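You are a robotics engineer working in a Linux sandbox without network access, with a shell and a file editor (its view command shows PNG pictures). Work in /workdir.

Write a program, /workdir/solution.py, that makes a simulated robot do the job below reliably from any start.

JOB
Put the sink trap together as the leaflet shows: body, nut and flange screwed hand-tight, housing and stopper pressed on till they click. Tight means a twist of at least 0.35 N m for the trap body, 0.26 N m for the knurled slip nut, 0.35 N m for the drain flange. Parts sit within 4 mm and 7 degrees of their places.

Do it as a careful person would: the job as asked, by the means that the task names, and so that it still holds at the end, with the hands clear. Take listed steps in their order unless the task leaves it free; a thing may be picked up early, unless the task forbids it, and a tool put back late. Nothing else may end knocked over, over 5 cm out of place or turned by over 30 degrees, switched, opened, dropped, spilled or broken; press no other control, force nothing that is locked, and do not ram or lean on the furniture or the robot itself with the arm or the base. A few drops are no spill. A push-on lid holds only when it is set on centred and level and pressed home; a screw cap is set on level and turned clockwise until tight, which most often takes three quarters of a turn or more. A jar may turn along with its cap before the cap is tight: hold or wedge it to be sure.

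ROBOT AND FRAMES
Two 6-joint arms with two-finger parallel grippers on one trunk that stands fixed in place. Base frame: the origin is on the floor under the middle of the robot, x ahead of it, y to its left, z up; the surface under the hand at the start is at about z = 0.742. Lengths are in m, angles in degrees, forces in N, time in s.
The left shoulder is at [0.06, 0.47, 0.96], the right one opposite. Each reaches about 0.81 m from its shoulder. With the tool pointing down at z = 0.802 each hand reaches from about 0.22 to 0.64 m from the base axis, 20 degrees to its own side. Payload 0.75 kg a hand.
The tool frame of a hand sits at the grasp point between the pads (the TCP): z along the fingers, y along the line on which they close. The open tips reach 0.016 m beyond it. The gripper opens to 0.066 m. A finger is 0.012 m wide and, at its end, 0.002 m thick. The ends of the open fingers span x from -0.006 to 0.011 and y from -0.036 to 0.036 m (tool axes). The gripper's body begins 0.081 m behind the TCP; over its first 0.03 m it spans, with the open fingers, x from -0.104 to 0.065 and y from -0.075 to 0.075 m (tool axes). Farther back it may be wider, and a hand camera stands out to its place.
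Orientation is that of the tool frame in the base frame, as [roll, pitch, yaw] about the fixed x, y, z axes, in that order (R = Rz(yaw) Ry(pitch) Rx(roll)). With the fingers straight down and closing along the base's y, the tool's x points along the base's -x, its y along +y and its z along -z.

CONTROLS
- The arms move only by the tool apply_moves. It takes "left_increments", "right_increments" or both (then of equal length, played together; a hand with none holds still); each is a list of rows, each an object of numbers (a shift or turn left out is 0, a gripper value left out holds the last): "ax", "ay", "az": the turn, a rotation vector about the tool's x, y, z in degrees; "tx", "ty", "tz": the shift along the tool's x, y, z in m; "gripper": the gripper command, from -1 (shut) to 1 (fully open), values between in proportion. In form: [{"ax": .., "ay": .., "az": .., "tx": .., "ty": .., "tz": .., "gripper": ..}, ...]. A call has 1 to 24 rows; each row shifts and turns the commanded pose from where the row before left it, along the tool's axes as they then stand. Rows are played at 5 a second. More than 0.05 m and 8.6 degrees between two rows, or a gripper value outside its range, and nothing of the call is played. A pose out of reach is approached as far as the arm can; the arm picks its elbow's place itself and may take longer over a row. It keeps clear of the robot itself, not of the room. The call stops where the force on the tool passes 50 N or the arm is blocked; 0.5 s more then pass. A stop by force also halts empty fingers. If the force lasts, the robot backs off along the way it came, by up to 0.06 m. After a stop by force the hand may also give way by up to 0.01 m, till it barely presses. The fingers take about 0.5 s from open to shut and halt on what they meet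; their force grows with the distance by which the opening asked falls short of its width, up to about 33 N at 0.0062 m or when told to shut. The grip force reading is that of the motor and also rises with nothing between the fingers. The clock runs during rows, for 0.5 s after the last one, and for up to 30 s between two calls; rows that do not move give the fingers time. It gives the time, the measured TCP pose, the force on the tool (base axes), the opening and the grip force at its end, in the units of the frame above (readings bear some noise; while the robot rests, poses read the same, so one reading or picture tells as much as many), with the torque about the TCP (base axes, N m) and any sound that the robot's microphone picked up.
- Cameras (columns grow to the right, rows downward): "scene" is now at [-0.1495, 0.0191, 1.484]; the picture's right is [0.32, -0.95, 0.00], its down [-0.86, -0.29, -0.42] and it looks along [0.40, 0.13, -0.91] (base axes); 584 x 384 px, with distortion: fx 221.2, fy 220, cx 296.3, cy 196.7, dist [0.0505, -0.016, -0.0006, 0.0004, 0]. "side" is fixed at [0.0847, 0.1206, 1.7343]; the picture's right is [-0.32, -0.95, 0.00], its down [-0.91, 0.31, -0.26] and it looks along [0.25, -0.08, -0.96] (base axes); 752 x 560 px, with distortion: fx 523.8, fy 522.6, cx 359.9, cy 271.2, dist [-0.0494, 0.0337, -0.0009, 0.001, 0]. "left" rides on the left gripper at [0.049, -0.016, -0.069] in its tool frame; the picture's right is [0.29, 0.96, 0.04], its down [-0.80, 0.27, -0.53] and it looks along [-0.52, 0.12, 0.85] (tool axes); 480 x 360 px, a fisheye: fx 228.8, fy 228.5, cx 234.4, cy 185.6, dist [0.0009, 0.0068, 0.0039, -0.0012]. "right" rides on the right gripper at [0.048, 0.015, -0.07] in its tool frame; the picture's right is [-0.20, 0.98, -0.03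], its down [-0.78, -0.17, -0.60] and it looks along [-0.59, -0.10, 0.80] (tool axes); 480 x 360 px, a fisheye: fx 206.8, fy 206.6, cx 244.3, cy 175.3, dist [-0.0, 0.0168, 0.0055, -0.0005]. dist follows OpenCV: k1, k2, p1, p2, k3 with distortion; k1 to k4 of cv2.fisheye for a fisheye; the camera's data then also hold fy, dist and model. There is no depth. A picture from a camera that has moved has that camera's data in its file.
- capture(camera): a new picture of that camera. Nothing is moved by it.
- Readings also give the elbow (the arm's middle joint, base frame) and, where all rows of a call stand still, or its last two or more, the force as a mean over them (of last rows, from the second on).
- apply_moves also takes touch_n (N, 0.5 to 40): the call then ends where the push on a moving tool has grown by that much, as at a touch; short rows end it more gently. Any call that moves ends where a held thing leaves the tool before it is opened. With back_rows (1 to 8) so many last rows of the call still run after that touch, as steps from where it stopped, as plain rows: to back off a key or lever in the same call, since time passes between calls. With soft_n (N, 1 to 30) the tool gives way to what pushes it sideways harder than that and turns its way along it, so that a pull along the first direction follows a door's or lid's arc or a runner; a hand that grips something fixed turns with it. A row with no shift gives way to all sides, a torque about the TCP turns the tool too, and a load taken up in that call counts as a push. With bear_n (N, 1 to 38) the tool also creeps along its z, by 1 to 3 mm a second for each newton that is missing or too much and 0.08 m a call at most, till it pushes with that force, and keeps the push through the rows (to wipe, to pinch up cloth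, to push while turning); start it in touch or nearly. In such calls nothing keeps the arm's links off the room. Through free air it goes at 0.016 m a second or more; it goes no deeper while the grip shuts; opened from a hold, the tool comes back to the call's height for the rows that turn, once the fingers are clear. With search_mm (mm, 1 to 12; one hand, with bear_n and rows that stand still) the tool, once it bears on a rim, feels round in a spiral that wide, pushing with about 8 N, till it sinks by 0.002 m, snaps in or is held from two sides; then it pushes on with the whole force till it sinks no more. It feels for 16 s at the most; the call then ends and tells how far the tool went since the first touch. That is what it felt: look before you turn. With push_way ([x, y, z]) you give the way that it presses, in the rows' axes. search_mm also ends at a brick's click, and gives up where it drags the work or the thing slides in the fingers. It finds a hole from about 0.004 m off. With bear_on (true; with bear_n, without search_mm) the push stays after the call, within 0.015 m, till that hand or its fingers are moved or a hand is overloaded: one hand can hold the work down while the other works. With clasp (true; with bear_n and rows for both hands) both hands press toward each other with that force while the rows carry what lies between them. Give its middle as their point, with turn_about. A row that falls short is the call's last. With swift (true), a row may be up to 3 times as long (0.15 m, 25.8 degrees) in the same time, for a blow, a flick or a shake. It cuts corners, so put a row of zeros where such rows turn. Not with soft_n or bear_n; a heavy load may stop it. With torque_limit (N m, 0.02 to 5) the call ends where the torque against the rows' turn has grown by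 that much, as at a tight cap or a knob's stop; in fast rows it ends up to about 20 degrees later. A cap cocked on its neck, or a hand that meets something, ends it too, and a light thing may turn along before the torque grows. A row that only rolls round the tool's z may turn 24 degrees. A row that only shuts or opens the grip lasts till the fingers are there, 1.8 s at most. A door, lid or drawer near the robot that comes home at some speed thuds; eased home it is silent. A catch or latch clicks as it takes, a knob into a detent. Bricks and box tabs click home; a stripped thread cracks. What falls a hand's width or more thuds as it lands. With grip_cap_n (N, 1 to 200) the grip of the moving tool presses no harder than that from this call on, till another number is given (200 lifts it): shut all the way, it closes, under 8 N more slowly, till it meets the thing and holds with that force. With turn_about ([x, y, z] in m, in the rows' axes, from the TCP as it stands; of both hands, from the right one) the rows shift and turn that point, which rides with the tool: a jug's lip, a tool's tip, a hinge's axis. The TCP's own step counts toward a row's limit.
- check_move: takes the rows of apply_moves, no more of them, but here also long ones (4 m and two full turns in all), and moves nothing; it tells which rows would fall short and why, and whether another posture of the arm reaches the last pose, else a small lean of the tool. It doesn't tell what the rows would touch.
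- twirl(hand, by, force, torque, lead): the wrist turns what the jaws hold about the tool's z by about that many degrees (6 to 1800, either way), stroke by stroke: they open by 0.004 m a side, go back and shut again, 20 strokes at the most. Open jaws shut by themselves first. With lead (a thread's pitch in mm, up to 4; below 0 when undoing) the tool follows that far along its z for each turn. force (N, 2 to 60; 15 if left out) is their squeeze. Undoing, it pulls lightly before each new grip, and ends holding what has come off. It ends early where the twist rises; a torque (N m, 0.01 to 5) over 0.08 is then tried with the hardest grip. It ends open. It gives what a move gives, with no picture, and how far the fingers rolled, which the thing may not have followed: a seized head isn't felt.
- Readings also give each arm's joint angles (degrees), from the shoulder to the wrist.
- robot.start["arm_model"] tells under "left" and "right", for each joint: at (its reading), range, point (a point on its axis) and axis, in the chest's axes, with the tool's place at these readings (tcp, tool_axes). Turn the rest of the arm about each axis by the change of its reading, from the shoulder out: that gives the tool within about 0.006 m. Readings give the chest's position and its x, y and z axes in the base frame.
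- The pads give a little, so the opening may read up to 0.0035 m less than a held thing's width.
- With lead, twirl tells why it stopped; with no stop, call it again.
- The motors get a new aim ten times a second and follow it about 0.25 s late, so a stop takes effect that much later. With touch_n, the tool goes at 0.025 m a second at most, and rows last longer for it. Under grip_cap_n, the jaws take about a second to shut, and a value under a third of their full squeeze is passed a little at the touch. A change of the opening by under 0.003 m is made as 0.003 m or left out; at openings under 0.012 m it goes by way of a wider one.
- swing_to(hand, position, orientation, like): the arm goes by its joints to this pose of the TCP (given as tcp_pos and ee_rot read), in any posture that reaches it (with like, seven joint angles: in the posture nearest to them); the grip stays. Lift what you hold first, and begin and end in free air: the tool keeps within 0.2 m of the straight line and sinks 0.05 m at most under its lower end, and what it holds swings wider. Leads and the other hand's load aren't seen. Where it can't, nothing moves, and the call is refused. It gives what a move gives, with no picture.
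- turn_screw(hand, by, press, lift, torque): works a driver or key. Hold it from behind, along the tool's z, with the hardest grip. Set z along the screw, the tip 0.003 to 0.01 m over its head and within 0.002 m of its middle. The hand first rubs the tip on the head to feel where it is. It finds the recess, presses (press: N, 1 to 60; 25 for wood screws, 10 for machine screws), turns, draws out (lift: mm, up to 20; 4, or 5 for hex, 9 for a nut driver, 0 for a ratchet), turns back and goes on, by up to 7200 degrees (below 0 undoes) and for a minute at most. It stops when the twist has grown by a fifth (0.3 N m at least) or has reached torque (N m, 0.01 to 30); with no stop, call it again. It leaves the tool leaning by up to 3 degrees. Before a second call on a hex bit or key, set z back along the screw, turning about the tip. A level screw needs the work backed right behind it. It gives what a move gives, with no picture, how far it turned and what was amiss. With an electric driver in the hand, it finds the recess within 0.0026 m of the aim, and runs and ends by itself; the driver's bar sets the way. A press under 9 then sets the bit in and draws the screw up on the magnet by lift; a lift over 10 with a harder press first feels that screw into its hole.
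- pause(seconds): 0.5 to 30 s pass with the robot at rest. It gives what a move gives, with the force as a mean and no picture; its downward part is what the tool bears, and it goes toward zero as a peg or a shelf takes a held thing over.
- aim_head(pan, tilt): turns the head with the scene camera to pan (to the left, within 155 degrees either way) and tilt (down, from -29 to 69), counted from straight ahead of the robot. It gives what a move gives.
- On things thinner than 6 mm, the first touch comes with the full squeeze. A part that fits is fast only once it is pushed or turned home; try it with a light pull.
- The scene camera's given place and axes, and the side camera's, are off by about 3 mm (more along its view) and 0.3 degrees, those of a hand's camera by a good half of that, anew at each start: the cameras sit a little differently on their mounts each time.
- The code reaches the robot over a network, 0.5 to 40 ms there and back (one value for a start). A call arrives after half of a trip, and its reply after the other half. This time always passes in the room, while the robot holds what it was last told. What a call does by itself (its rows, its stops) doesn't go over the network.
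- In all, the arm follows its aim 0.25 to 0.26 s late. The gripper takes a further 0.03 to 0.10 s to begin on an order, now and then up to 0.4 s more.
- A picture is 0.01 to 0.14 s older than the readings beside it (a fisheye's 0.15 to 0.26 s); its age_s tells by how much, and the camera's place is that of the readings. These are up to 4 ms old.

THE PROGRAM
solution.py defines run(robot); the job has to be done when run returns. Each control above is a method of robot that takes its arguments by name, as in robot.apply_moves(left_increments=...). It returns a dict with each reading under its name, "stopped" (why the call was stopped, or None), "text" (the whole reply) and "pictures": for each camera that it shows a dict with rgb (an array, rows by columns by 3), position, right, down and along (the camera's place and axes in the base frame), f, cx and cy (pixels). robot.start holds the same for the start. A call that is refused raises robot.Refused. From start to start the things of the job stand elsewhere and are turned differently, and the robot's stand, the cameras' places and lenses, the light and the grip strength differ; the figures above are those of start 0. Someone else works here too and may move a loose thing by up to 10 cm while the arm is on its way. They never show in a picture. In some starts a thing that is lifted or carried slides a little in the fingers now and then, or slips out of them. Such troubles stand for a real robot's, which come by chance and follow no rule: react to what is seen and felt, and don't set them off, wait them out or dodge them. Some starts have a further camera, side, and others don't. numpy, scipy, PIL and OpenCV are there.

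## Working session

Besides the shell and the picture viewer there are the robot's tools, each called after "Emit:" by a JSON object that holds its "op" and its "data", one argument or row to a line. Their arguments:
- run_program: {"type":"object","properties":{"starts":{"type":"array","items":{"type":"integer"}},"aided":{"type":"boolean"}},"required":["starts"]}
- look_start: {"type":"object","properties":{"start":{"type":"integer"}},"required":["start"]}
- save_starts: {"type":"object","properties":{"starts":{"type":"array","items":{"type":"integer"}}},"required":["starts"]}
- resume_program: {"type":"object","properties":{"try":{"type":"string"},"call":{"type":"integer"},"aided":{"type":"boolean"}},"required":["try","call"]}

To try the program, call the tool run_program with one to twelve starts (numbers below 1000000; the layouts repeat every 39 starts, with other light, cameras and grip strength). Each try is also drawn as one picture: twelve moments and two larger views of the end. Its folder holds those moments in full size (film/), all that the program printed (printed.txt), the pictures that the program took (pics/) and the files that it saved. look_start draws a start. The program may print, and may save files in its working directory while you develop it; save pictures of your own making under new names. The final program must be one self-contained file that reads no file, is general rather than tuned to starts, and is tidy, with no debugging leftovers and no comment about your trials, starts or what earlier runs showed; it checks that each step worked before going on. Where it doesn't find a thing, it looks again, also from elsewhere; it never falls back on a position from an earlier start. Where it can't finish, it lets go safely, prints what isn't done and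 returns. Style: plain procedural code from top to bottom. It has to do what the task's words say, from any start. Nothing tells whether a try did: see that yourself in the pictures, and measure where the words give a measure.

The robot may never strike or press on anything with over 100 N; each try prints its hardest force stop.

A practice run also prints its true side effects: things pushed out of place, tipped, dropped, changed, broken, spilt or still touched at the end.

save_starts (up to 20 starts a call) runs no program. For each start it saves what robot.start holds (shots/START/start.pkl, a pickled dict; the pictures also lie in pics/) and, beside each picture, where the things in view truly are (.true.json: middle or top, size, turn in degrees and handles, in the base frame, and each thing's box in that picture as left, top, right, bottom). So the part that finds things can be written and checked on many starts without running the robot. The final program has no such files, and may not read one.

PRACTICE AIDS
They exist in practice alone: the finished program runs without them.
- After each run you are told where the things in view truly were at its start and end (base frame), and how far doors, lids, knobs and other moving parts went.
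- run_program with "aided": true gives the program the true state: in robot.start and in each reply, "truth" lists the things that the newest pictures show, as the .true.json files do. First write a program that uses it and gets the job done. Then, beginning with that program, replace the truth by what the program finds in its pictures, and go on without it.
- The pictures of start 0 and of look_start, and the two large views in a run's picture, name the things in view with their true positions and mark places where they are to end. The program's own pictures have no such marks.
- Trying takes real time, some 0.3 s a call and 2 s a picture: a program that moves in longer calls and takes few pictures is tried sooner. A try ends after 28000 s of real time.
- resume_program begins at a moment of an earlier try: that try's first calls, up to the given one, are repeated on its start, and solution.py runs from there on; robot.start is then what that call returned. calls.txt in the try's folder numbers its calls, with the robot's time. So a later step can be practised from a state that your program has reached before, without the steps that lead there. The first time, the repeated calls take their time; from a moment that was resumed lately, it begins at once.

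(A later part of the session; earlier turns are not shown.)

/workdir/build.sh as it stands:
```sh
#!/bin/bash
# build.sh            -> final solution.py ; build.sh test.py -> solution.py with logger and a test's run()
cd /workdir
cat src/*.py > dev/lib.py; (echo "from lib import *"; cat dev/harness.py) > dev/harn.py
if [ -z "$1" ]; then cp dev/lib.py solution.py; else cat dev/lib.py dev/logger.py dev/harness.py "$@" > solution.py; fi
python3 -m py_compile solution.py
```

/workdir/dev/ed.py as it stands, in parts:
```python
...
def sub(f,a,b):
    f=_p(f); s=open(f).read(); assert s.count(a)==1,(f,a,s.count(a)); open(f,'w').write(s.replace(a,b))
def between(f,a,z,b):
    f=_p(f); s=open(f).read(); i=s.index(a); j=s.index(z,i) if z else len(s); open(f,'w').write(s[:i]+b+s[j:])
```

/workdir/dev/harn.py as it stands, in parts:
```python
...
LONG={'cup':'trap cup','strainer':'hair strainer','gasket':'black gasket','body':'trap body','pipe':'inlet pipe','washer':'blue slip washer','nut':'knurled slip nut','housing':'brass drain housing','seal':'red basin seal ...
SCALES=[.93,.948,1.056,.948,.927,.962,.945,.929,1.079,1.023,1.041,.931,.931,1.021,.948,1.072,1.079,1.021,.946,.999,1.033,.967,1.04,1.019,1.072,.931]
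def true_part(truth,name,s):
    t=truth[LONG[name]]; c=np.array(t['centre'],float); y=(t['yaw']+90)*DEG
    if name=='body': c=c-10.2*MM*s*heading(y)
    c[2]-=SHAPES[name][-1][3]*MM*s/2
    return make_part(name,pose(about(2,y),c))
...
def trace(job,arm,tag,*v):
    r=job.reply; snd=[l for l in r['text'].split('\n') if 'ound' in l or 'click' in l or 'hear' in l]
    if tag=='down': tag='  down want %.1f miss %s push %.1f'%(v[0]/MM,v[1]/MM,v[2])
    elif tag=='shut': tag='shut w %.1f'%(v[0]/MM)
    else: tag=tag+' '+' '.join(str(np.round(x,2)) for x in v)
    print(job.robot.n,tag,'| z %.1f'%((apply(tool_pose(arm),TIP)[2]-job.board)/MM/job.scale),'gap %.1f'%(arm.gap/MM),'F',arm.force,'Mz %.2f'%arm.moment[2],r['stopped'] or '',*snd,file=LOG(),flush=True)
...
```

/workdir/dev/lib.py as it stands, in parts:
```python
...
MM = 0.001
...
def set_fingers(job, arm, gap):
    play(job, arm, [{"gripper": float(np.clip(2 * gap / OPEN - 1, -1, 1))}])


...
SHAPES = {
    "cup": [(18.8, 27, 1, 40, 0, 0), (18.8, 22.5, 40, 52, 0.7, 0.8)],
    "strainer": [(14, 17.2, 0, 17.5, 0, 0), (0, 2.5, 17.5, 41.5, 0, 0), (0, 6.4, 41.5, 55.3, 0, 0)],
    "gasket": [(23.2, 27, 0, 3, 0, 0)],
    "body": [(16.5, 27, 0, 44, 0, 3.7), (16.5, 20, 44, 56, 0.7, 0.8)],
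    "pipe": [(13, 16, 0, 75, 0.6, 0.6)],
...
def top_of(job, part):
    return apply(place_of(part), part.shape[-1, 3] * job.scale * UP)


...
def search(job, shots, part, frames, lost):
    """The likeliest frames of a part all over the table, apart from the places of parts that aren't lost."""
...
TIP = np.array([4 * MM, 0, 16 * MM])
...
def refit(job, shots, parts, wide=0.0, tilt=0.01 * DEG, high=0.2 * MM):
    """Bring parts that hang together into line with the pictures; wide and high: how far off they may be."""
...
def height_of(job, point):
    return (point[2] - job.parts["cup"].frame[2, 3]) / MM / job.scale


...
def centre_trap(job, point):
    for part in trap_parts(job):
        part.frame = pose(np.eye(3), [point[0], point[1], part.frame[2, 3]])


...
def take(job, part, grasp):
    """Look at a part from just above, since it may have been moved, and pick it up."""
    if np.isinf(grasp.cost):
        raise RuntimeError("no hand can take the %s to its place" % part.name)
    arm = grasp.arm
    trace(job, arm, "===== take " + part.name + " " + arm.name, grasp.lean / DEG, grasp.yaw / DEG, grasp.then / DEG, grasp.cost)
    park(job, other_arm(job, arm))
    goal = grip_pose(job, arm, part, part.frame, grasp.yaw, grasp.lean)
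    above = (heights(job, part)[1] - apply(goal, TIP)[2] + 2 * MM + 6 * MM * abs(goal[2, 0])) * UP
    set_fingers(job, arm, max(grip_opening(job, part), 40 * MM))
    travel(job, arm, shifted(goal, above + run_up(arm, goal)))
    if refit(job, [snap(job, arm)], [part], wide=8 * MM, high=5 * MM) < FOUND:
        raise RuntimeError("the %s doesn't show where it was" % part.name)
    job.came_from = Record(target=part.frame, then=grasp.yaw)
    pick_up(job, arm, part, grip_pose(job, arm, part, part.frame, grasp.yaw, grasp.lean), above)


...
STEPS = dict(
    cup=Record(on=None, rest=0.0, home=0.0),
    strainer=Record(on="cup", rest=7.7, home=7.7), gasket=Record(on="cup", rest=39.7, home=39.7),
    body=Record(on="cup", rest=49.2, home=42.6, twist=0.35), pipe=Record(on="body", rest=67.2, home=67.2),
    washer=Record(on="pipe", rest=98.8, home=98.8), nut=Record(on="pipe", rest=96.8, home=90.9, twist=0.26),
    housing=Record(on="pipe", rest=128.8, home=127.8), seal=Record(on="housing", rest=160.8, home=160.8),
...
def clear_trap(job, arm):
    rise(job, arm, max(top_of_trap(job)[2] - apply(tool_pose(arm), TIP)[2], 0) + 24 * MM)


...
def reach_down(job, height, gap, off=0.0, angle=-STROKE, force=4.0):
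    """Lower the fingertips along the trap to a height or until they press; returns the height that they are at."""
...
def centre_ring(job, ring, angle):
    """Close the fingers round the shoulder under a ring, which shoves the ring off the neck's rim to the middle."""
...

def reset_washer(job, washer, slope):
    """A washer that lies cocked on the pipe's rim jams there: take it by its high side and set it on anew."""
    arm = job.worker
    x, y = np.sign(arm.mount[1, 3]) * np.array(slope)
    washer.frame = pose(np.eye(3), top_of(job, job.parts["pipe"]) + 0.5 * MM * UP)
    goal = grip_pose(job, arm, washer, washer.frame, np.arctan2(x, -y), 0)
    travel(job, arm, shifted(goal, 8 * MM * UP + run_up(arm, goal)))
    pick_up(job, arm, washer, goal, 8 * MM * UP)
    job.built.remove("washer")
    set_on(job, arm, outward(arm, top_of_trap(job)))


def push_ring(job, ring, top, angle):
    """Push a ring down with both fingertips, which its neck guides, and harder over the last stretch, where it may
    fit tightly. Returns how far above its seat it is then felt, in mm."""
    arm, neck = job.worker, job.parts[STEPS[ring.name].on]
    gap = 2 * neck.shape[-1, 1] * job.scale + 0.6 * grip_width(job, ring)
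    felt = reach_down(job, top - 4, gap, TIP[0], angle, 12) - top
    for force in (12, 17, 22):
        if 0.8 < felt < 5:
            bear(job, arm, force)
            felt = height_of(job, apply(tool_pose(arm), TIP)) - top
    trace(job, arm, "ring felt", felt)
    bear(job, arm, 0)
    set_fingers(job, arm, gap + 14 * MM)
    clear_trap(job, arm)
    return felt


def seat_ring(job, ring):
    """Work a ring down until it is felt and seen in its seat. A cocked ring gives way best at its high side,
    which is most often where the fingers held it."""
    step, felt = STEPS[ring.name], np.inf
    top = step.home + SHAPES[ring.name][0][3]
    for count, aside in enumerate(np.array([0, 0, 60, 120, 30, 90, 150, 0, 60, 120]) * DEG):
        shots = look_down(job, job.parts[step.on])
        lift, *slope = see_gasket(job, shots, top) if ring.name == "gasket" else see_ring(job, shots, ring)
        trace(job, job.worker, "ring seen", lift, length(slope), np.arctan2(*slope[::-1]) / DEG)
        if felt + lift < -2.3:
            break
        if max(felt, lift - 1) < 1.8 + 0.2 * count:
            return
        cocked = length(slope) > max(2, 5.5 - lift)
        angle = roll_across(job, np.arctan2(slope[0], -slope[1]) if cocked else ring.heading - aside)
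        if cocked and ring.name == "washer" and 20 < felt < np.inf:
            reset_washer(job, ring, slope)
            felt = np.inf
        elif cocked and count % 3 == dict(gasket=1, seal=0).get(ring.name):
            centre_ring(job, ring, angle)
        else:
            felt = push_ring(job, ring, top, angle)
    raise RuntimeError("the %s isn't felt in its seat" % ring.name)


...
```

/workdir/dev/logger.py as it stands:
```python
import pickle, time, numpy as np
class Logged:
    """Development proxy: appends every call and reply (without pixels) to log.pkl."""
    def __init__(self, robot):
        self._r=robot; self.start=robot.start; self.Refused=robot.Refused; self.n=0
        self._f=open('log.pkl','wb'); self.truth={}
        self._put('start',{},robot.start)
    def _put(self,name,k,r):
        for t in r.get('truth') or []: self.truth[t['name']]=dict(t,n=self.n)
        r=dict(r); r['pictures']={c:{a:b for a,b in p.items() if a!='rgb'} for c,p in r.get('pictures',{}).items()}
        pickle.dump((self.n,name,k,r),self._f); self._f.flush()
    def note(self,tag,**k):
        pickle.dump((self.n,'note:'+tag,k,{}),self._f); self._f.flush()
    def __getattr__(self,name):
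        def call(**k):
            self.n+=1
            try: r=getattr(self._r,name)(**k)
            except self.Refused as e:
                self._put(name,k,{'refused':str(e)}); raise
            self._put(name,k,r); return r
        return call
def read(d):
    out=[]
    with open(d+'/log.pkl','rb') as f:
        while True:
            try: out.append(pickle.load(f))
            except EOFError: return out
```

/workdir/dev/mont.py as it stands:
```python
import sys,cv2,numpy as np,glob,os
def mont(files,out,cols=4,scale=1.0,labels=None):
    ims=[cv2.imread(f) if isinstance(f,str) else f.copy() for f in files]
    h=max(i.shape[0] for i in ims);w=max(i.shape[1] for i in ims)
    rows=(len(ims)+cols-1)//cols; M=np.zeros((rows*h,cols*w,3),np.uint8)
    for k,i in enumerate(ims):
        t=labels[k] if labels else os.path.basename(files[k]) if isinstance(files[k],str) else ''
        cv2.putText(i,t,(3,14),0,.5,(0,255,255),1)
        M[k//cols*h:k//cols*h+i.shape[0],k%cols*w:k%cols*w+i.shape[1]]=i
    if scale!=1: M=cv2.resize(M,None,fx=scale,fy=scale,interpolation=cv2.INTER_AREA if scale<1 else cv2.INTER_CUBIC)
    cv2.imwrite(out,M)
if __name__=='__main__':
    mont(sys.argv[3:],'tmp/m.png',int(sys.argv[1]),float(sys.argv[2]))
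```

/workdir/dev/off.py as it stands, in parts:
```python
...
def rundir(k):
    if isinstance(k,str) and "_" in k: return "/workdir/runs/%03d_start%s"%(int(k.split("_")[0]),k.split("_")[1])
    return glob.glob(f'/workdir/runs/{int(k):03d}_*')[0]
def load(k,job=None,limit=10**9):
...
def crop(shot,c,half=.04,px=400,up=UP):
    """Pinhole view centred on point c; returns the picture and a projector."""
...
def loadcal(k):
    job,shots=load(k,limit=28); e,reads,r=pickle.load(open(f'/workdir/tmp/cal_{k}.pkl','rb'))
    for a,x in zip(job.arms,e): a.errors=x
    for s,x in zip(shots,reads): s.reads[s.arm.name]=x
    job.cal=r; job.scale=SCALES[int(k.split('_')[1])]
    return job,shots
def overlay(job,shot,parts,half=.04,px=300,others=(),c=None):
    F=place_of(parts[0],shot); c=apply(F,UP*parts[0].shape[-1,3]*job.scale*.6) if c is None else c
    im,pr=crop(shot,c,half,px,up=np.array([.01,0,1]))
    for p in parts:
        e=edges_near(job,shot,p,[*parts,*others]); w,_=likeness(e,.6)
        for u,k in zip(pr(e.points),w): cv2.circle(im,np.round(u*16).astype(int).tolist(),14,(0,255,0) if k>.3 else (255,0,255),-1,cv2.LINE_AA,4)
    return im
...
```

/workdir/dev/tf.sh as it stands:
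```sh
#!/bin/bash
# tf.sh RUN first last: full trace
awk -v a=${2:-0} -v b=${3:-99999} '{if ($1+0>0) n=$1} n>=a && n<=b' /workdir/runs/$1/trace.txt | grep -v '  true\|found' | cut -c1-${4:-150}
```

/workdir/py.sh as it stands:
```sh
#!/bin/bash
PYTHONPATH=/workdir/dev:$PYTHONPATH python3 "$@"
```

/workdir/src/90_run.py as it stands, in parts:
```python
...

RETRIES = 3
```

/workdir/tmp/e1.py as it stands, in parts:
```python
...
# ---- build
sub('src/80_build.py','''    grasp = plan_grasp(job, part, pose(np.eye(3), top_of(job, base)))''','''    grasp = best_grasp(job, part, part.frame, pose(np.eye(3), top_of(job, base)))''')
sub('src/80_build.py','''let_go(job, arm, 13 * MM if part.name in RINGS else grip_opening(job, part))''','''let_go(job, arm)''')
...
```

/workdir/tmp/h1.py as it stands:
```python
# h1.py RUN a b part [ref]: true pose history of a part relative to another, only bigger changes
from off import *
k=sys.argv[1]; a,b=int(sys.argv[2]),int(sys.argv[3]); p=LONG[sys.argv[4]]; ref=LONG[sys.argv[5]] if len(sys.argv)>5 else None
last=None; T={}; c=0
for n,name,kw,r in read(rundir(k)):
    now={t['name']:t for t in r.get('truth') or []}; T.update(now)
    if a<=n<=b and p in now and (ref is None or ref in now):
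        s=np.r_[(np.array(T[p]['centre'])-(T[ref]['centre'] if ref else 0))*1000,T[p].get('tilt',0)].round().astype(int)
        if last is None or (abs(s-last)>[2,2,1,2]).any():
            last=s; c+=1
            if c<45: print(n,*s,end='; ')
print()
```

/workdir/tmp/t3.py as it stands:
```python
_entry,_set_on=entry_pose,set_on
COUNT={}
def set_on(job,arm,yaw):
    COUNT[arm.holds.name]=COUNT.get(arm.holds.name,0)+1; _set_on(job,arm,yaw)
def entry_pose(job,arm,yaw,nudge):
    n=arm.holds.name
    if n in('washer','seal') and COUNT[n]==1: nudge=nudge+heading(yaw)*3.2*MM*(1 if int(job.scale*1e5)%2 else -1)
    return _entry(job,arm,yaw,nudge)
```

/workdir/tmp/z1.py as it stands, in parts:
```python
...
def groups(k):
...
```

```bash
cd /workdir && for x in "4 753 870" "9 612 795" "10 613 760" "11 665 883"; do set -- $x; echo "== $1"; dev/tf.sh 054_start$1 $2 $3 | grep "hooked\|ring \|shut\|TROUB" | sed 's/ Mz.*//' | cut -c1-110; ./py.sh tmp/h1.py 54_$1 $(grep -h hooked runs/054_start$1/trace.txt | awk -v a=$2 '$1>a{print $1; exit}') $3 washer pipe; done; for s in 9 11; do grep -A300 "take seal" runs/054_start$s/trace.txt | grep "ring \|hooked" | cut -c1-50; done;  grep "ring " runs/054_start4/trace.txt | head -3 | cut -c1-100
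```

```text
== 4
779 shut w 2.6 | z 11.0 gap 2.0 F [-1.29  1.37  3.68]
809 hooked [ 0.58 -0.29 -6.53] [-0.85 -0.52 -0.00] | z 147.3 gap 2.0 F [ 0.40 -2.80  3.40]
819 ring seen 33.8 8.78 -58.51 | z 174.2 gap 65.5 F [-0.80 -2.10  0.60]
837 ring felt 25.18 | z 128.9 gap 31.7 F [  0.80   2.10  15.00]
845 ring seen 35.41 8.71 -61.37 | z 172.2 gap 65.5 F [ 2.80  4.10 -1.40]
863 shut w 2.6 | z 139.4 gap 0.0 F [-0.85 -1.22  3.49]
863 TROUBLE the fingers didn't shut on the washer ['add_part', 'seat_ring', 'reset_washer', 'pick_up', 'shut_o
809 -3 2 38 7; 810 -2 1 31 32; 811 -2 3 32 36; 837 -2 4 32 39; 839 -1 2 32 34; 859 -1 2 32 31; 860 -1 2 35 8; 863 1 -2 31 31; 866 1 -3 31 35; 868 1 0 31 31; 869 2 -2 31 34; 
== 9
630 shut w 2.9 | z 9.9 gap 2.3 F [-1.60  1.84  2.13]
651 hooked [ 0.83 -0.12 -8.19] [-0.85 -0.52 -0.00] | z 147.2 gap 2.0 F [ 0.00 -1.20  3.10]
661 ring seen 37.49 7.64 124.53 | z 171.9 gap 66.0 F [ 1.90  2.10  0.80]
679 ring felt 24.86 | z 128.9 gap 35.0 F [  2.00   1.90  14.70]
687 ring seen 0.0 2.42 18.8 | z 171.6 gap 66.0 F [ 1.00  2.40 -1.70]
702 ring felt 38.78 | z 142.7 gap 35.0 F [  0.10   2.40  15.00]
710 ring seen 37.61 8.73 151.35 | z 174.8 gap 66.0 F [ 3.10  3.40 -0.70]
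726 shut w 2.9 | z 143.2 gap 3.0 F [ 0.06  0.21  1.45]
755 hooked [ 1.36 -0.92 -7.96] [-0.75  0.66  0.00] | z 145.6 gap 3.0 F [ 0.80  0.40  1.60]
763 ring seen 0.0 0.5 109.42 | z 169.8 gap 65.7 F [-2.40 -2.80  0.30]
787 ring felt -0.57 | z 103.4 gap 34.7 F [-1.10 -1.20 16.80]
795 ring seen 0.0 0.92 50.11 | z 173.6 gap 65.7 F [ 4.30  4.90  0.20]
651 2 -5 41 1; 652 2 -3 35 35; 676 3 -4 35 38; 680 4 -5 35 41; 697 2 -3 35 31; 723 3 -2 36 28; 726 0 1 41 7; 727 0 1 65 6; 729 5 55 63 23; 730 -13 58 67 33; 732 27 12 58 8; 734 -2 0 76 9; 735 -1 1 61 9; 737 -1 1 57 9; 738 -1 0 55 9; 739 -1 1 53 9; 740 -1 0 50 9; 741 -1 0 47 9; 742 -1 0 75 9; 743 -1 1 61 9; 744 -1 1 59 9; 745 -1 1 57 9; 746 -1 1 55 9; 747 -1 1 53 9; 748 -1 1 50 9; 751 -1 1 47 9; 752 -1 1 45 9; 753 -1 1 42 9; 755 0 0 40 9; 756 0 0 -3 0; 
== 10
630 shut w 2.9 | z 7.6 gap 2.4 F [ 0.24 -0.32  2.50]
651 hooked [ 1.45  0.49 -7.82] [-0.82 -0.58 -0.00] | z 144.1 gap 2.5 F [ 0.30 -2.70  4.70]
659 ring seen 37.59 9.19 -59.06 | z 168.3 gap 66.0 F [-3.10  4.60 -0.70]
678 ring felt 21.33 | z 123.6 gap 35.5 F [  1.00   0.00  14.60]
687 ring seen 1.76 0.9 83.89 | z 169.9 gap 66.0 F [ 3.10 -3.70 -0.20]
701 TROUBLE the left arm was stopped: stopped in row 1 (left hand): the held thing left the tool; the commande
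749 TROUBLE the washer doesn't show where it was ['add_part', 'take']
651 -3 4 43 5; 652 -2 4 36 41; 674 -4 5 35 47; 675 -4 7 34 51; 696 -4 7 34 54; 700 -7 9 38 60; 701 -8 10 37 64; 706 -8 15 24 82; 707 -17 41 -37 83; 
== 11
685 shut w 2.6 | z 10.2 gap 2.2 F [-0.70  0.73  3.54]
707 hooked [ 0.28  0.66 -9.53] [-0.87 -0.50 -0.00] | z 147.3 gap 0.8 F [-0.60  0.40  1.30]
717 ring seen 32.27 7.91 100.38 | z 176.2 gap 64.3 F [-1.20 -1.90 -0.40]
735 ring felt 24.28 | z 129.0 gap 31.5 F [  1.00   1.30  14.00]
744 ring seen 33.27 9.0 113.61 | z 169.4 gap 65.9 F [-0.50 -0.40  0.00]
759 shut w 2.6 | z 142.2 gap 0.0 F [-0.42 -0.29  1.29]
759 TROUBLE the fingers didn't shut on the washer ['add_part', 'seat_ring', 'reset_washer', 'pick_up', 'shut_o
847 ring seen 0.0 8.96 -86.39 | z 180.2 gap 65.9 F [-3.50 -4.40 -0.80]
874 ring felt -1.68 | z 102.9 gap 31.8 F [-3.80 -5.90 18.00]
883 ring seen 0.0 0.0 180.0 | z 180.3 gap 65.9 F [-3.00 -2.90 -1.30]
707 0 -3 36 11; 708 0 -2 31 33; 737 2 -5 31 38; 738 1 -3 32 34; 757 1 -2 32 30; 759 0 0 -2 0; 
1203 hooked [ 1.36  0.03 -7.92] [-0.75  0.66  0.00
1211 ring seen 4.62 2.87 -129.45 | z 195.9 gap 66.
1235 ring seen 0.91 0.3 -24.17 | z 201.5 gap 65.3 
1251 ring felt -0.46 | z 166.6 gap 44.6 F [ 1.00 -
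1259 ring seen 1.05 0.19 -45.21 | z 196.6 gap 65.7
1304 hooked [ 1.97  0.72 -8.14] [-0.87 -0.50 -0.00
1314 ring seen 2.13 1.62 92.21 | z 199.6 gap 65.7 
1330 ring felt -1.61 | z 165.7 gap 41.0 F [  1.40 
1338 ring seen 0.19 0.15 120.27 | z 203.4 gap 65.7
319 ring seen 5.5 3.16 18.43 | z 93.1 gap 66.1 F [-0.40 -1.50  1.00] Mz 0.00 
343 ring felt 0.18 | z 42.1 gap 44.3 F [  3.80   1.60  16.90] Mz 0.06 
351 ring seen 0.5 2.24 116.57 | z 92.2 gap 65.9 F [ 1.60  1.30  0.90] Mz -0.01 
```

```bash
cd /workdir && cp tmp/src_051/75_grasp.py tmp/src_051/90_run.py src/ && cat > tmp/e.py <<'E'
import sys; sys.path.insert(0,'/workdir/dev')
from ed import *
between('80_build','def reset_washer','def push_ring','''def free_washer(job, angle):
    """Spread the fingertips inside the pipe, which shoves the high side of a cocked washer out over the rim."""
    arm, pipe = job.worker, job.parts["pipe"]
    reach_down(job, height_of(job, top_of(job, pipe)) - 5, 0, TIP[0], angle)
    set_fingers(job, arm, 2 * pipe.shape[0, 0] * job.scale - 6 * MM)
    trace(job, arm, "ring spread")
    set_fingers(job, arm, 0)
    clear_trap(job, arm)


''')
between('80_build','''        if cocked and ring.name == "washer" and 20''','''        else:
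            felt = push_ring''','''        if cocked and ring.name == "washer" and lift > 25 and count % 3 < 2:
            free_washer(job, angle)
        elif cocked and ring.name != "washer" and count % 3 == (ring.name == "gasket"):
            centre_ring(job, ring, angle)
''')
sub('90_run','''

RETRIES = 3
''','')
sub('90_run','''the job

''','''the job

RETRIES = 5


''')
E
./py.sh tmp/e.py; tail -5 src/90_run.py; ./build.sh tmp/t3.py
```

```text
        left.pop(0)
        trace_done(job, part)
    if not attempt(job, "standing back", [stand_back]):
        attempt(job, "letting go", *[[set_fingers, arm, OPEN] for arm in job.arms], [stand_back])
    print("Not done: %s." % ", ".join(left) if left else "The trap is put together.")
```

Emit:
{"op": "run_program", "data": {
  "starts": [10,12,13,14],
  "aided": true
}}

```text
start 10: the simulator could not run this start; take another

start 12: the simulator could not run this start; take another

start 13: the simulator could not run this start; take another

start 14: the simulator could not run this start; take another
```

```bash
cd /workdir; df -h /workdir /tmp | cat; free -m; du -sh runs tmp; ls runs | tail -6; ls runs/055* 2>/dev/null | head; ps aux --sort=-rss | head -5 | cut -c1-150; python3 -m py_compile solution.py && echo ok
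```

```text
Filesystem      Size  Used Avail Use% Mounted on
/dev/vda        252G  4.2G   77G   6% /
/dev/vda        252G  4.2G   77G   6% /
               total        used        free      shared  buff/cache   available
Mem:            3984         313        3475          13         438        3671
Swap:              0           0           0
2.7G	runs
41M	tmp
054_start4
054_start9
055_start10
055_start12
055_start13
055_start14
runs/055_start10:
log.pkl
pics
printed.txt
solution.py
state_137.pkl
state_194.pkl
state_349.pkl
state_644.pkl
state_704.pkl
USER       PID %CPU %MEM    VSZ   RSS TTY      STAT START   TIME COMMAND
root         1  0.4  0.3  67016 14392 ?        S<Ll 07:41   3:26 /process_api --firecracker-init --addr 0.0.0.0:2024 --max-ws-buffer-size 32768 --bloc
agent      451  0.0  0.1   6140  5160 ?        Ss   07:41   0:00 bash /dev/fd/3
agent    10544  0.0  0.1   7112  4232 ?        R    19:46   0:00 ps aux --sort=-rss
ok
```

```bash
cd /workdir && for s in 10 12 13 14; do echo == $s; cat runs/055_start$s/printed.txt | cut -c1-130; ls -l --time-style=full-iso runs/055_start$s/trace.txt | cut -c30-; tail -1 runs/055_start$s/trace.txt | cut -c1-100; grep -A3000 "take washer" runs/055_start$s/trace.txt | grep "ring \|hooked" | cut -c1-90; done
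```

```text
== 10
off [-6.75 -0.89 -2.38] worst 2.8 scale 1.049 checkpoint 88
cup done at 166 s checkpoint 137
strainer done at 224 s checkpoint 194
gasket done at 392 s checkpoint 349
body: the body doesn't show where it was
   at call 353
body done at 788 s checkpoint 644
pipe done at 855 s checkpoint 704
washer done at 1022 s checkpoint 847
nut: the nut isn't screwed home
   at call 1236
2 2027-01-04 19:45:09.239786156 +0000 runs/055_start10/trace.txt
1288 fit nut x1  score 0.51 moved [-0.00 -0.20 -0.83] tilt [ 0.00 -0.00] z 90.1 | err [ 1.07 -1.35  
743 hooked [ 1.02 -0.50 -9.89] [-0.82 -0.57 -0.00] | z 142.5 gap 2.6 F [ 1.40 -3.10  3.50]
751 ring seen 40.26 7.16 -7.02 | z 168.2 gap 65.5 F [-1.30  2.50  0.10] Mz 0.01 
769 ring spread  | z 134.0 gap 14.9 F [ 1.68 -2.40  3.75] Mz 0.02 
777 ring seen 0.0 0.86 138.33 | z 168.3 gap 65.9 F [-3.10  3.90 -1.00] Mz -0.02 
803 ring felt 1.87 | z 103.8 gap 34.8 F [-1.78  2.67 30.07] Mz 0.00 
811 ring seen 3.24 1.55 -161.52 | z 167.0 gap 65.8 F [ 1.60 -2.40 -1.60] Mz -0.03 
838 ring felt 1.87 | z 103.8 gap 35.0 F [-0.22  0.69 29.08] Mz -0.02 
847 ring seen 0.0 1.7 97.01 | z 168.5 gap 65.8 F [-3.80  4.30 -1.10] Mz -0.03 
== 12
off [ 6.01  2.56 -0.82] worst 4.1 scale 0.939 checkpoint 88
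cup done at 154 s checkpoint 130
strainer done at 245 s checkpoint 201
gasket done at 382 s checkpoint 306
body done at 687 s checkpoint 563
pipe done at 777 s checkpoint 631
washer done at 913 s checkpoint 735
nut: the nut isn't screwed home
   at call 1037
8 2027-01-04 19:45:04.059785909 +0000 runs/055_start12/trace.txt
1248 shut w 46.6 | z 95.8 gap 44.5 F [ 1.29  0.41  2.96] Mz 0.05 
670 hooked [ 0.28 -0.16 -9.06] [-0.86 -0.51 -0.00] | z 148.4 gap 1.1 F [ 1.60 -2.50  2.20]
680 ring seen 36.29 6.45 28.5 | z 173.4 gap 64.6 F [-1.40 -1.20  0.00] Mz 0.00 
694 ring spread  | z 136.3 gap 16.3 F [ 0.88  0.94  3.25] Mz -0.04 
702 ring seen 0.0 0.31 151.15 | z 176.3 gap 66.1 F [-0.30  0.40 -2.10] Mz -0.02 
726 ring felt -1.26 | z 103.2 gap 32.7 F [-1.30 -0.50 14.70] Mz 0.05 
735 ring seen 0.0 0.32 9.6 | z 174.3 gap 66.1 F [ 4.10  2.70 -0.30] Mz 0.01 
== 13
off [ 3.44  0.82  1.12] worst 2.4 scale 1.026 checkpoint 88
cup done at 159 s checkpoint 130
strainer done at 236 s checkpoint 193
gasket done at 356 s checkpoint 284
body done at 681 s checkpoint 552
pipe done at 761 s checkpoint 613
washer done at 995 s checkpoint 806
nut done at 1337 s checkpoint 1104
housing done at 1421 s checkpoint 1181
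5 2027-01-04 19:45:11.055786243 +0000 runs/055_start13/trace.txt
1250 hooked [ 0.33 -0.16 -9.14] [-0.88 -0.48 -0.00] | z 171.8 gap 4.6 F [-2.60  3.30  2.00] Mz -0.01
655 hooked [ 1.54 -0.53 -8.33] [-0.87 -0.49 -0.00] | z 144.5 gap 2.3 F [-0.60 -1.00  2.90]
665 ring seen 36.7 9.27 144.15 | z 170.4 gap 65.8 F [-0.30 -0.80  0.40] Mz 0.02 
679 ring spread  | z 136.1 gap 16.8 F [-0.87 -1.06  2.36] Mz 0.01 
686 ring seen 39.53 5.92 142.78 | z 171.7 gap 65.8 F [ 1.30  1.90 -0.40] Mz 0.00 
700 ring spread  | z 136.1 gap 18.6 F [-0.57 -0.36  1.57] Mz 0.00 
707 ring seen 39.01 5.28 153.56 | z 170.7 gap 65.5 F [ 2.20  3.50 -0.10] Mz -0.01 
725 ring felt 28.58 | z 132.7 gap 34.5 F [  0.70   1.20  16.30] Mz -0.06 
733 ring seen 38.14 5.98 155.62 | z 172.3 gap 65.5 F [ 3.80  5.70  0.00] Mz -0.02 
747 ring spread  | z 136.3 gap 18.0 F [-0.50 -0.93  3.98] Mz -0.03 
754 ring seen 37.63 8.32 -151.16 | z 172.1 gap 65.8 F [ 1.20  2.20 -0.80] Mz -0.04 
767 ring spread  | z 136.3 gap 19.7 F [ 0.43  0.61  3.54] Mz -0.02 
774 ring seen 0.0 0.49 154.51 | z 171.5 gap 66.1 F [ 1.80  3.90 -1.10] Mz -0.01 
798 ring felt -1.4 | z 102.7 gap 35.4 F [-0.60  0.20 15.60] Mz -0.02 
806 ring seen 0.0 0.05 95.25 | z 171.3 gap 66.1 F [ 2.40  3.20  0.00] Mz 0.00 
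1250 hooked [ 0.33 -0.16 -9.14] [-0.88 -0.48 -0.00] | z 171.8 gap 4.6 F [-2.60  3.30  2.00
== 14
off [-2.65  3.82 -0.26] worst 5.5 scale 0.960 checkpoint 88
cup done at 158 s checkpoint 131
strainer done at 238 s checkpoint 192
gasket done at 350 s checkpoint 273
body done at 676 s checkpoint 535
pipe done at 766 s checkpoint 604
washer done at 903 s checkpoint 712
nut done at 1271 s checkpoint 1022
housing: the housing doesn't show where it was
   at call 1026
housing: the right arm was stopped: stopped in row 9 (right hand): the held thing left the tool; the commanded pose is now the mea
   at call 1095
9 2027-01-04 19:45:08.343786113 +0000 runs/055_start14/trace.txt
1205 rests -0.11 | z 149.6 gap 50.4 F [ 2.00  1.40  4.60] Mz 0.11 
650 hooked [ 2.57  0.83 -7.77] [-0.83 -0.56 -0.00] | z 143.9 gap 2.5 F [ 0.80 -1.80  1.10]
660 ring seen 0.0 0.52 27.64 | z 169.7 gap 65.9 F [-4.60 -3.90 -1.00] Mz -0.03 
703 ring felt 0.69 | z 102.1 gap 32.3 F [  0.00   1.30  14.70] Mz 0.02 
712 ring seen 0.0 0.35 -7.89 | z 173.4 gap 65.9 F [ 4.50  3.20  0.10] Mz -0.01 
```

```bash
cd /workdir && cat > tmp/s1.py <<'E'
# s1.py RUN_START part ref a b: per stroke summary of screwing
from off import *
import re
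k,p,ref,a,b=sys.argv[1:]; a,b=int(a),int(b); s=SCALES[int(k.split('_')[1])%39]
H={}; last=None; tot=0
for n,name,kw,r in read(rundir(k)):
    T={t['name']:t for t in r.get('truth') or []}
    if n>=a and LONG[p] in T and LONG[ref] in T:
        y=T[LONG[ref]]['yaw']-T[LONG[p]]['yaw']
        if last is not None: tot+=(y-last+180)%360-180
        last=y; H[n]=(tot,(true_part(T,p,s).frame-true_part(T,ref,s).frame)[2,3]/MM/s+STEPS[ref].home,T[LONG[p]].get('tilt',0),T[LONG[ref]].get('tilt',0))
def at(n): 
    m=[i for i in H if i<=n]; return 'true %d z%.1f t%d/%d'%H[max(m)] if m else ''
tw=[]; n=0
for l in open(rundir(k)+'/trace.txt'):
    w=l.split()
    if not w[0].isdigit(): continue
    n0,n=n,int(w[0])
    if not a<=n<=b: continue
    if w[1]=='turn': tw.append(float(re.search(r'Mz (\S+)',l)[1])); turned=w[2]; continue
    if tw: print(n0,'turned',turned[:-3],'n',len(tw),'tw',' '.join('%.0f'%(100*x) for x in tw[-14:]),at(n0),end=' '); tw=[]; fresh=True
    if w[1]=='fit' and w[2]==p and w[3]=='x1' and 'held' not in l and locals().get('fresh'): print('seen',re.search(r' z (\S+)',l)[1]); fresh=False
    if w[1] in('TROUBLE','rests'): print(l[:60].strip(),at(n))
E
./py.sh tmp/s1.py 55_10 nut body 880 1300; echo; ./py.sh tmp/s1.py 55_12 nut body 770 1300
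```

```text
904 rests 9.2 | z 108.5 gap 49.5 F [-1.10 -1.10  5.90] Mz -0 true 44 z103.9 t0/0
933 rests 1.31 | z 100.9 gap 49.4 F [-0.60 -1.30  6.10] Mz - true 44 z96.2 t0/0
975 turned 311 n 7 tw 5 4 5 1 2 5 7 true 352 z94.3 t0/0 seen 94.4
1015 turned 622 n 7 tw 10 6 4 7 3 3 8 true 664 z92.3 t0/0 seen 92.7
1055 turned 933 n 7 tw 4 5 4 6 8 2 11 true 972 z91.4 t0/0 seen 91.9
1089 turned 978 n 1 tw 28 true 1010 z90.4 t0/0 seen 91.8
1123 turned 114 n 1 tw 36 true 1016 z90.4 t0/0 seen 91.7
1158 turned 119 n 1 tw 41 true 1016 z90.4 t0/0 seen 91.5
1193 turned 123 n 1 tw 43 true 1016 z90.4 t0/0 seen 91.3
1227 turned 128 n 1 tw 33 true 1016 z90.4 t0/0 seen 91.0
1236 TROUBLE the nut isn't screwed home ['add_part', 'screw' true 1016 z90.4 t0/0

786 rests 1.76 | z 103.8 gap 45.2 F [-0.90  0.20  5.90] Mz 0 true -1 z98.1 t0/0
823 turned 310 n 7 tw 0 1 2 4 5 1 2 true 310 z96.0 t0/0 seen 97.3
862 turned 621 n 7 tw 3 2 5 4 4 6 1 true 620 z93.8 t0/0 seen 97.0
901 turned 932 n 7 tw -1 3 5 3 5 4 5 true 910 z92.7 t1/1 seen 94.9
939 turned 1242 n 7 tw 5 2 7 4 0 7 3 true 1209 z90.6 t0/0 seen 93.5
1015 turned 1315 n 21 tw 23 25 22 28 33 38 38 36 35 24 13 27 44 46 true 1241 z91.7 t3/3 seen 94.1
1037 TROUBLE the nut isn't screwed home ['add_part', 'screw' true 1241 z90.6 t0/0
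1113 turned 1405 n 2 tw 23 27 true 1241 z90.6 t0/0 seen 94.4
1145 turned 1450 n 1 tw 26 true 1241 z90.6 t0/0 seen 94.9
1177 turned 1495 n 1 tw 20 true 1241 z90.6 t0/0 seen 94.2
1214 turned 1720 n 5 tw 24 19 16 14 14 true 1242 z90.6 t1/1 seen 93.8
```

```bash
cd /workdir && ./build.sh && cat > tmp/z7.py <<'E'
import sys; sys.path.insert(0,'/workdir/tmp')
from z1 import *
R=[]
for k in sys.argv[2:]:
    want={}; cur=None; s=SCALES[int(k.split('_')[1])]
    for l in open(rundir(k)+'/trace.txt'):
        w=l.split()
        if '===== take' in l: cur=w[3]; on=False
        if ' rests ' in l: on=True
        if cur in('body','nut','flange') and on and w[1:4]==['fit',cur,'x1'] and 'held' not in l: want[int(w[0])]=cur
    cnt={}
    for job,shots,parts,sc,n in groups(k):
        if n in want and len(shots)==2 and abs(shots[0].reads[shots[0].arm.name][5]-shots[1].reads[shots[0].arm.name][5])>2:
            nm=want.pop(n); names=list(SHAPES); job.built=names[:names.index(nm)+1]; T=shots[-1].truth
            cnt[nm]=cnt.get(nm,0)+1
            if LONG[nm] not in T or LONG['cup'] not in T or cnt[nm]>6: continue
            centre_trap(job,parts[0].frame[:3,3]); p=job.parts[nm]
            true=(true_part(T,nm,s).frame-true_part(T,'cup',s).frame)[2,3]/MM/s
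            refit(job,shots,[p],high=1.5*MM); old=height_of(job,p.frame[:3,3])
            F=p.frame; sp=refit(job,shots,[p],wide=2*MM,high=5*MM); free=height_of(job,p.frame[:3,3])
            row=[old-true,free-true]
            for ref in dict(body=[['cup'],['cup','gasket'],['strainer']],nut=[['pipe'],['body'],['pipe','body']],flange=[['housing'],['seal'],['housing','seal']])[nm]:
                G=[job.parts[x] for x in ref]; F=[g.frame for g in G]
                sc=refit(job,shots,G,wide=2*MM,high=5*MM); dz=(G[0].frame-F[0])[2,3]/MM/job.scale
                for g,f in zip(G,F): g.frame=f
                row.append(free-dz-true)
            R.append((k,nm,row))
pickle.dump(R,open('/workdir/tmp/z7_%s.pkl'%sys.argv[1],'wb'))
E
cat > tmp/z8.py <<'E'
from off import *
R=sum([pickle.load(open('/workdir/tmp/z7_%s.pkl'%x,'rb')) for x in 'ab'],[])
np.set_printoptions(precision=1)
for nm in('body','nut','flange'):
    E=np.array([r[2] for r in R if r[1]==nm]); print(nm,len(E),'mean',E.mean(0),'sd',E.std(0),'min',E.min(0),'max',E.max(0))
    for k in dict.fromkeys(r[0] for r in R):
        E=np.array([r[2] for r in R if r[1]==nm and r[0]==k])
        if len(E) and nm=='nut': print('  ',k,E.mean(0),E.std(0))
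E
./py.sh tmp/z7.py a 44_1 44_2 44_15 50_6 50_7 55_10 & ./py.sh tmp/z7.py b 50_8 54_9 54_11 55_12 55_13 55_14; wait; ./py.sh tmp/z8.py
```

```text
body 72 mean [-0.3 -0.3 -1.6 -2.2 -2.5] sd [ 0.6  0.6  3.8  4.1  2.0] min [ -1.7  -1.8  -9.0 -11.5  -7.3] max [ 0.8  0.8  6.1  7.1  1.1]
nut 72 mean [ 0.8  0.9  0.8 -2.0  0.8] sd [ 1.0  1.3  1.2  2.3  1.3] min [-0.9 -1.5 -3.0 -7.3 -3.0] max [ 3.6  4.0  3.4  2.7  4.2]
   44_1 [-0.1  0.1 -0.2 -0.5 -0.1] [ 0.7  1.0  0.7  2.1  0.7]
   44_2 [ 0.0  0.1  0.0 -1.3 -0.1] [ 0.3  0.6  0.4  2.0  0.5]
   44_15 [ 1.5  1.8  1.3 -1.1  1.4] [ 0.3  0.4  0.3  1.1  0.3]
   50_6 [ 0.4  0.5  0.7 -1.7  0.6] [ 0.5  0.8  0.5  1.2  0.6]
   50_7 [ 0.8  1.0  1.7 -0.5  1.8] [ 0.8  1.4  1.4  2.0  1.4]
   55_10 [ 2.3  3.2  2.7 -1.2  3.0] [ 0.9  0.6  0.3  1.3  0.5]
   50_8 [ 1.4  1.9  1.1 -1.4  1.2] [ 0.6  1.2  0.8  1.0  0.9]
   54_9 [ 0.6  0.9  0.8 -1.6  0.8] [ 0.3  0.7  0.6  2.1  0.6]
   54_11 [-0.2 -0.2  0.9 -0.5  0.5] [ 0.5  0.6  0.8  1.8  0.7]
   55_12 [ 1.9  0.4 -1.1 -5.9 -0.8] [ 1.0  1.6  1.8  1.4  1.8]
   55_13 [ 0.3  0.6  0.7 -3.1  0.7] [ 0.4  0.4  0.3  0.8  0.3]
   55_14 [ 0.6  1.0  0.5 -4.7  0.6] [ 0.5  0.6  0.6  0.9  0.6]
flange 43 mean [ 0.1  0.1 -1.1  2.3 -1.6] sd [ 0.7  0.8  4.3  4.4  4.9] min [ -1.8  -1.8  -9.4  -5.9 -11.5] max [ 1.9  2.0  6.5  9.7  7.2]
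```

```bash
cd /workdir && cat > tmp/z9.py <<'E'
import sys; sys.path.insert(0,'/workdir/tmp')
from z1 import *
rows=[]
for k,a in (('55_10',1090),('55_12',1114),('50_8',900)):
    for job,shots,parts,sc,n in groups(k):
        if n>a and parts[0].name=='nut' and len(parts)==1 and len(shots)==2:
            p=parts[0]; c=top_of(job,p); ims=[]
            for s in shots: ims+=[crop(s,c,.042,360,up=np.array([.01,0,1]))[0],overlay(job,s,[p,job.parts['pipe']],.042,360,c=c)]
            rows.append(np.hstack(ims)); print(k,n,height_of(job,p.frame[:3,3])); break
cv2.imwrite('/workdir/tmp/m.png',np.vstack(rows))
E
./py.sh tmp/z9.py
```

```text
55_10 1098 94.69025313060251
55_12 1121 94.44761802938785
50_8 917 95.21339809187116
```

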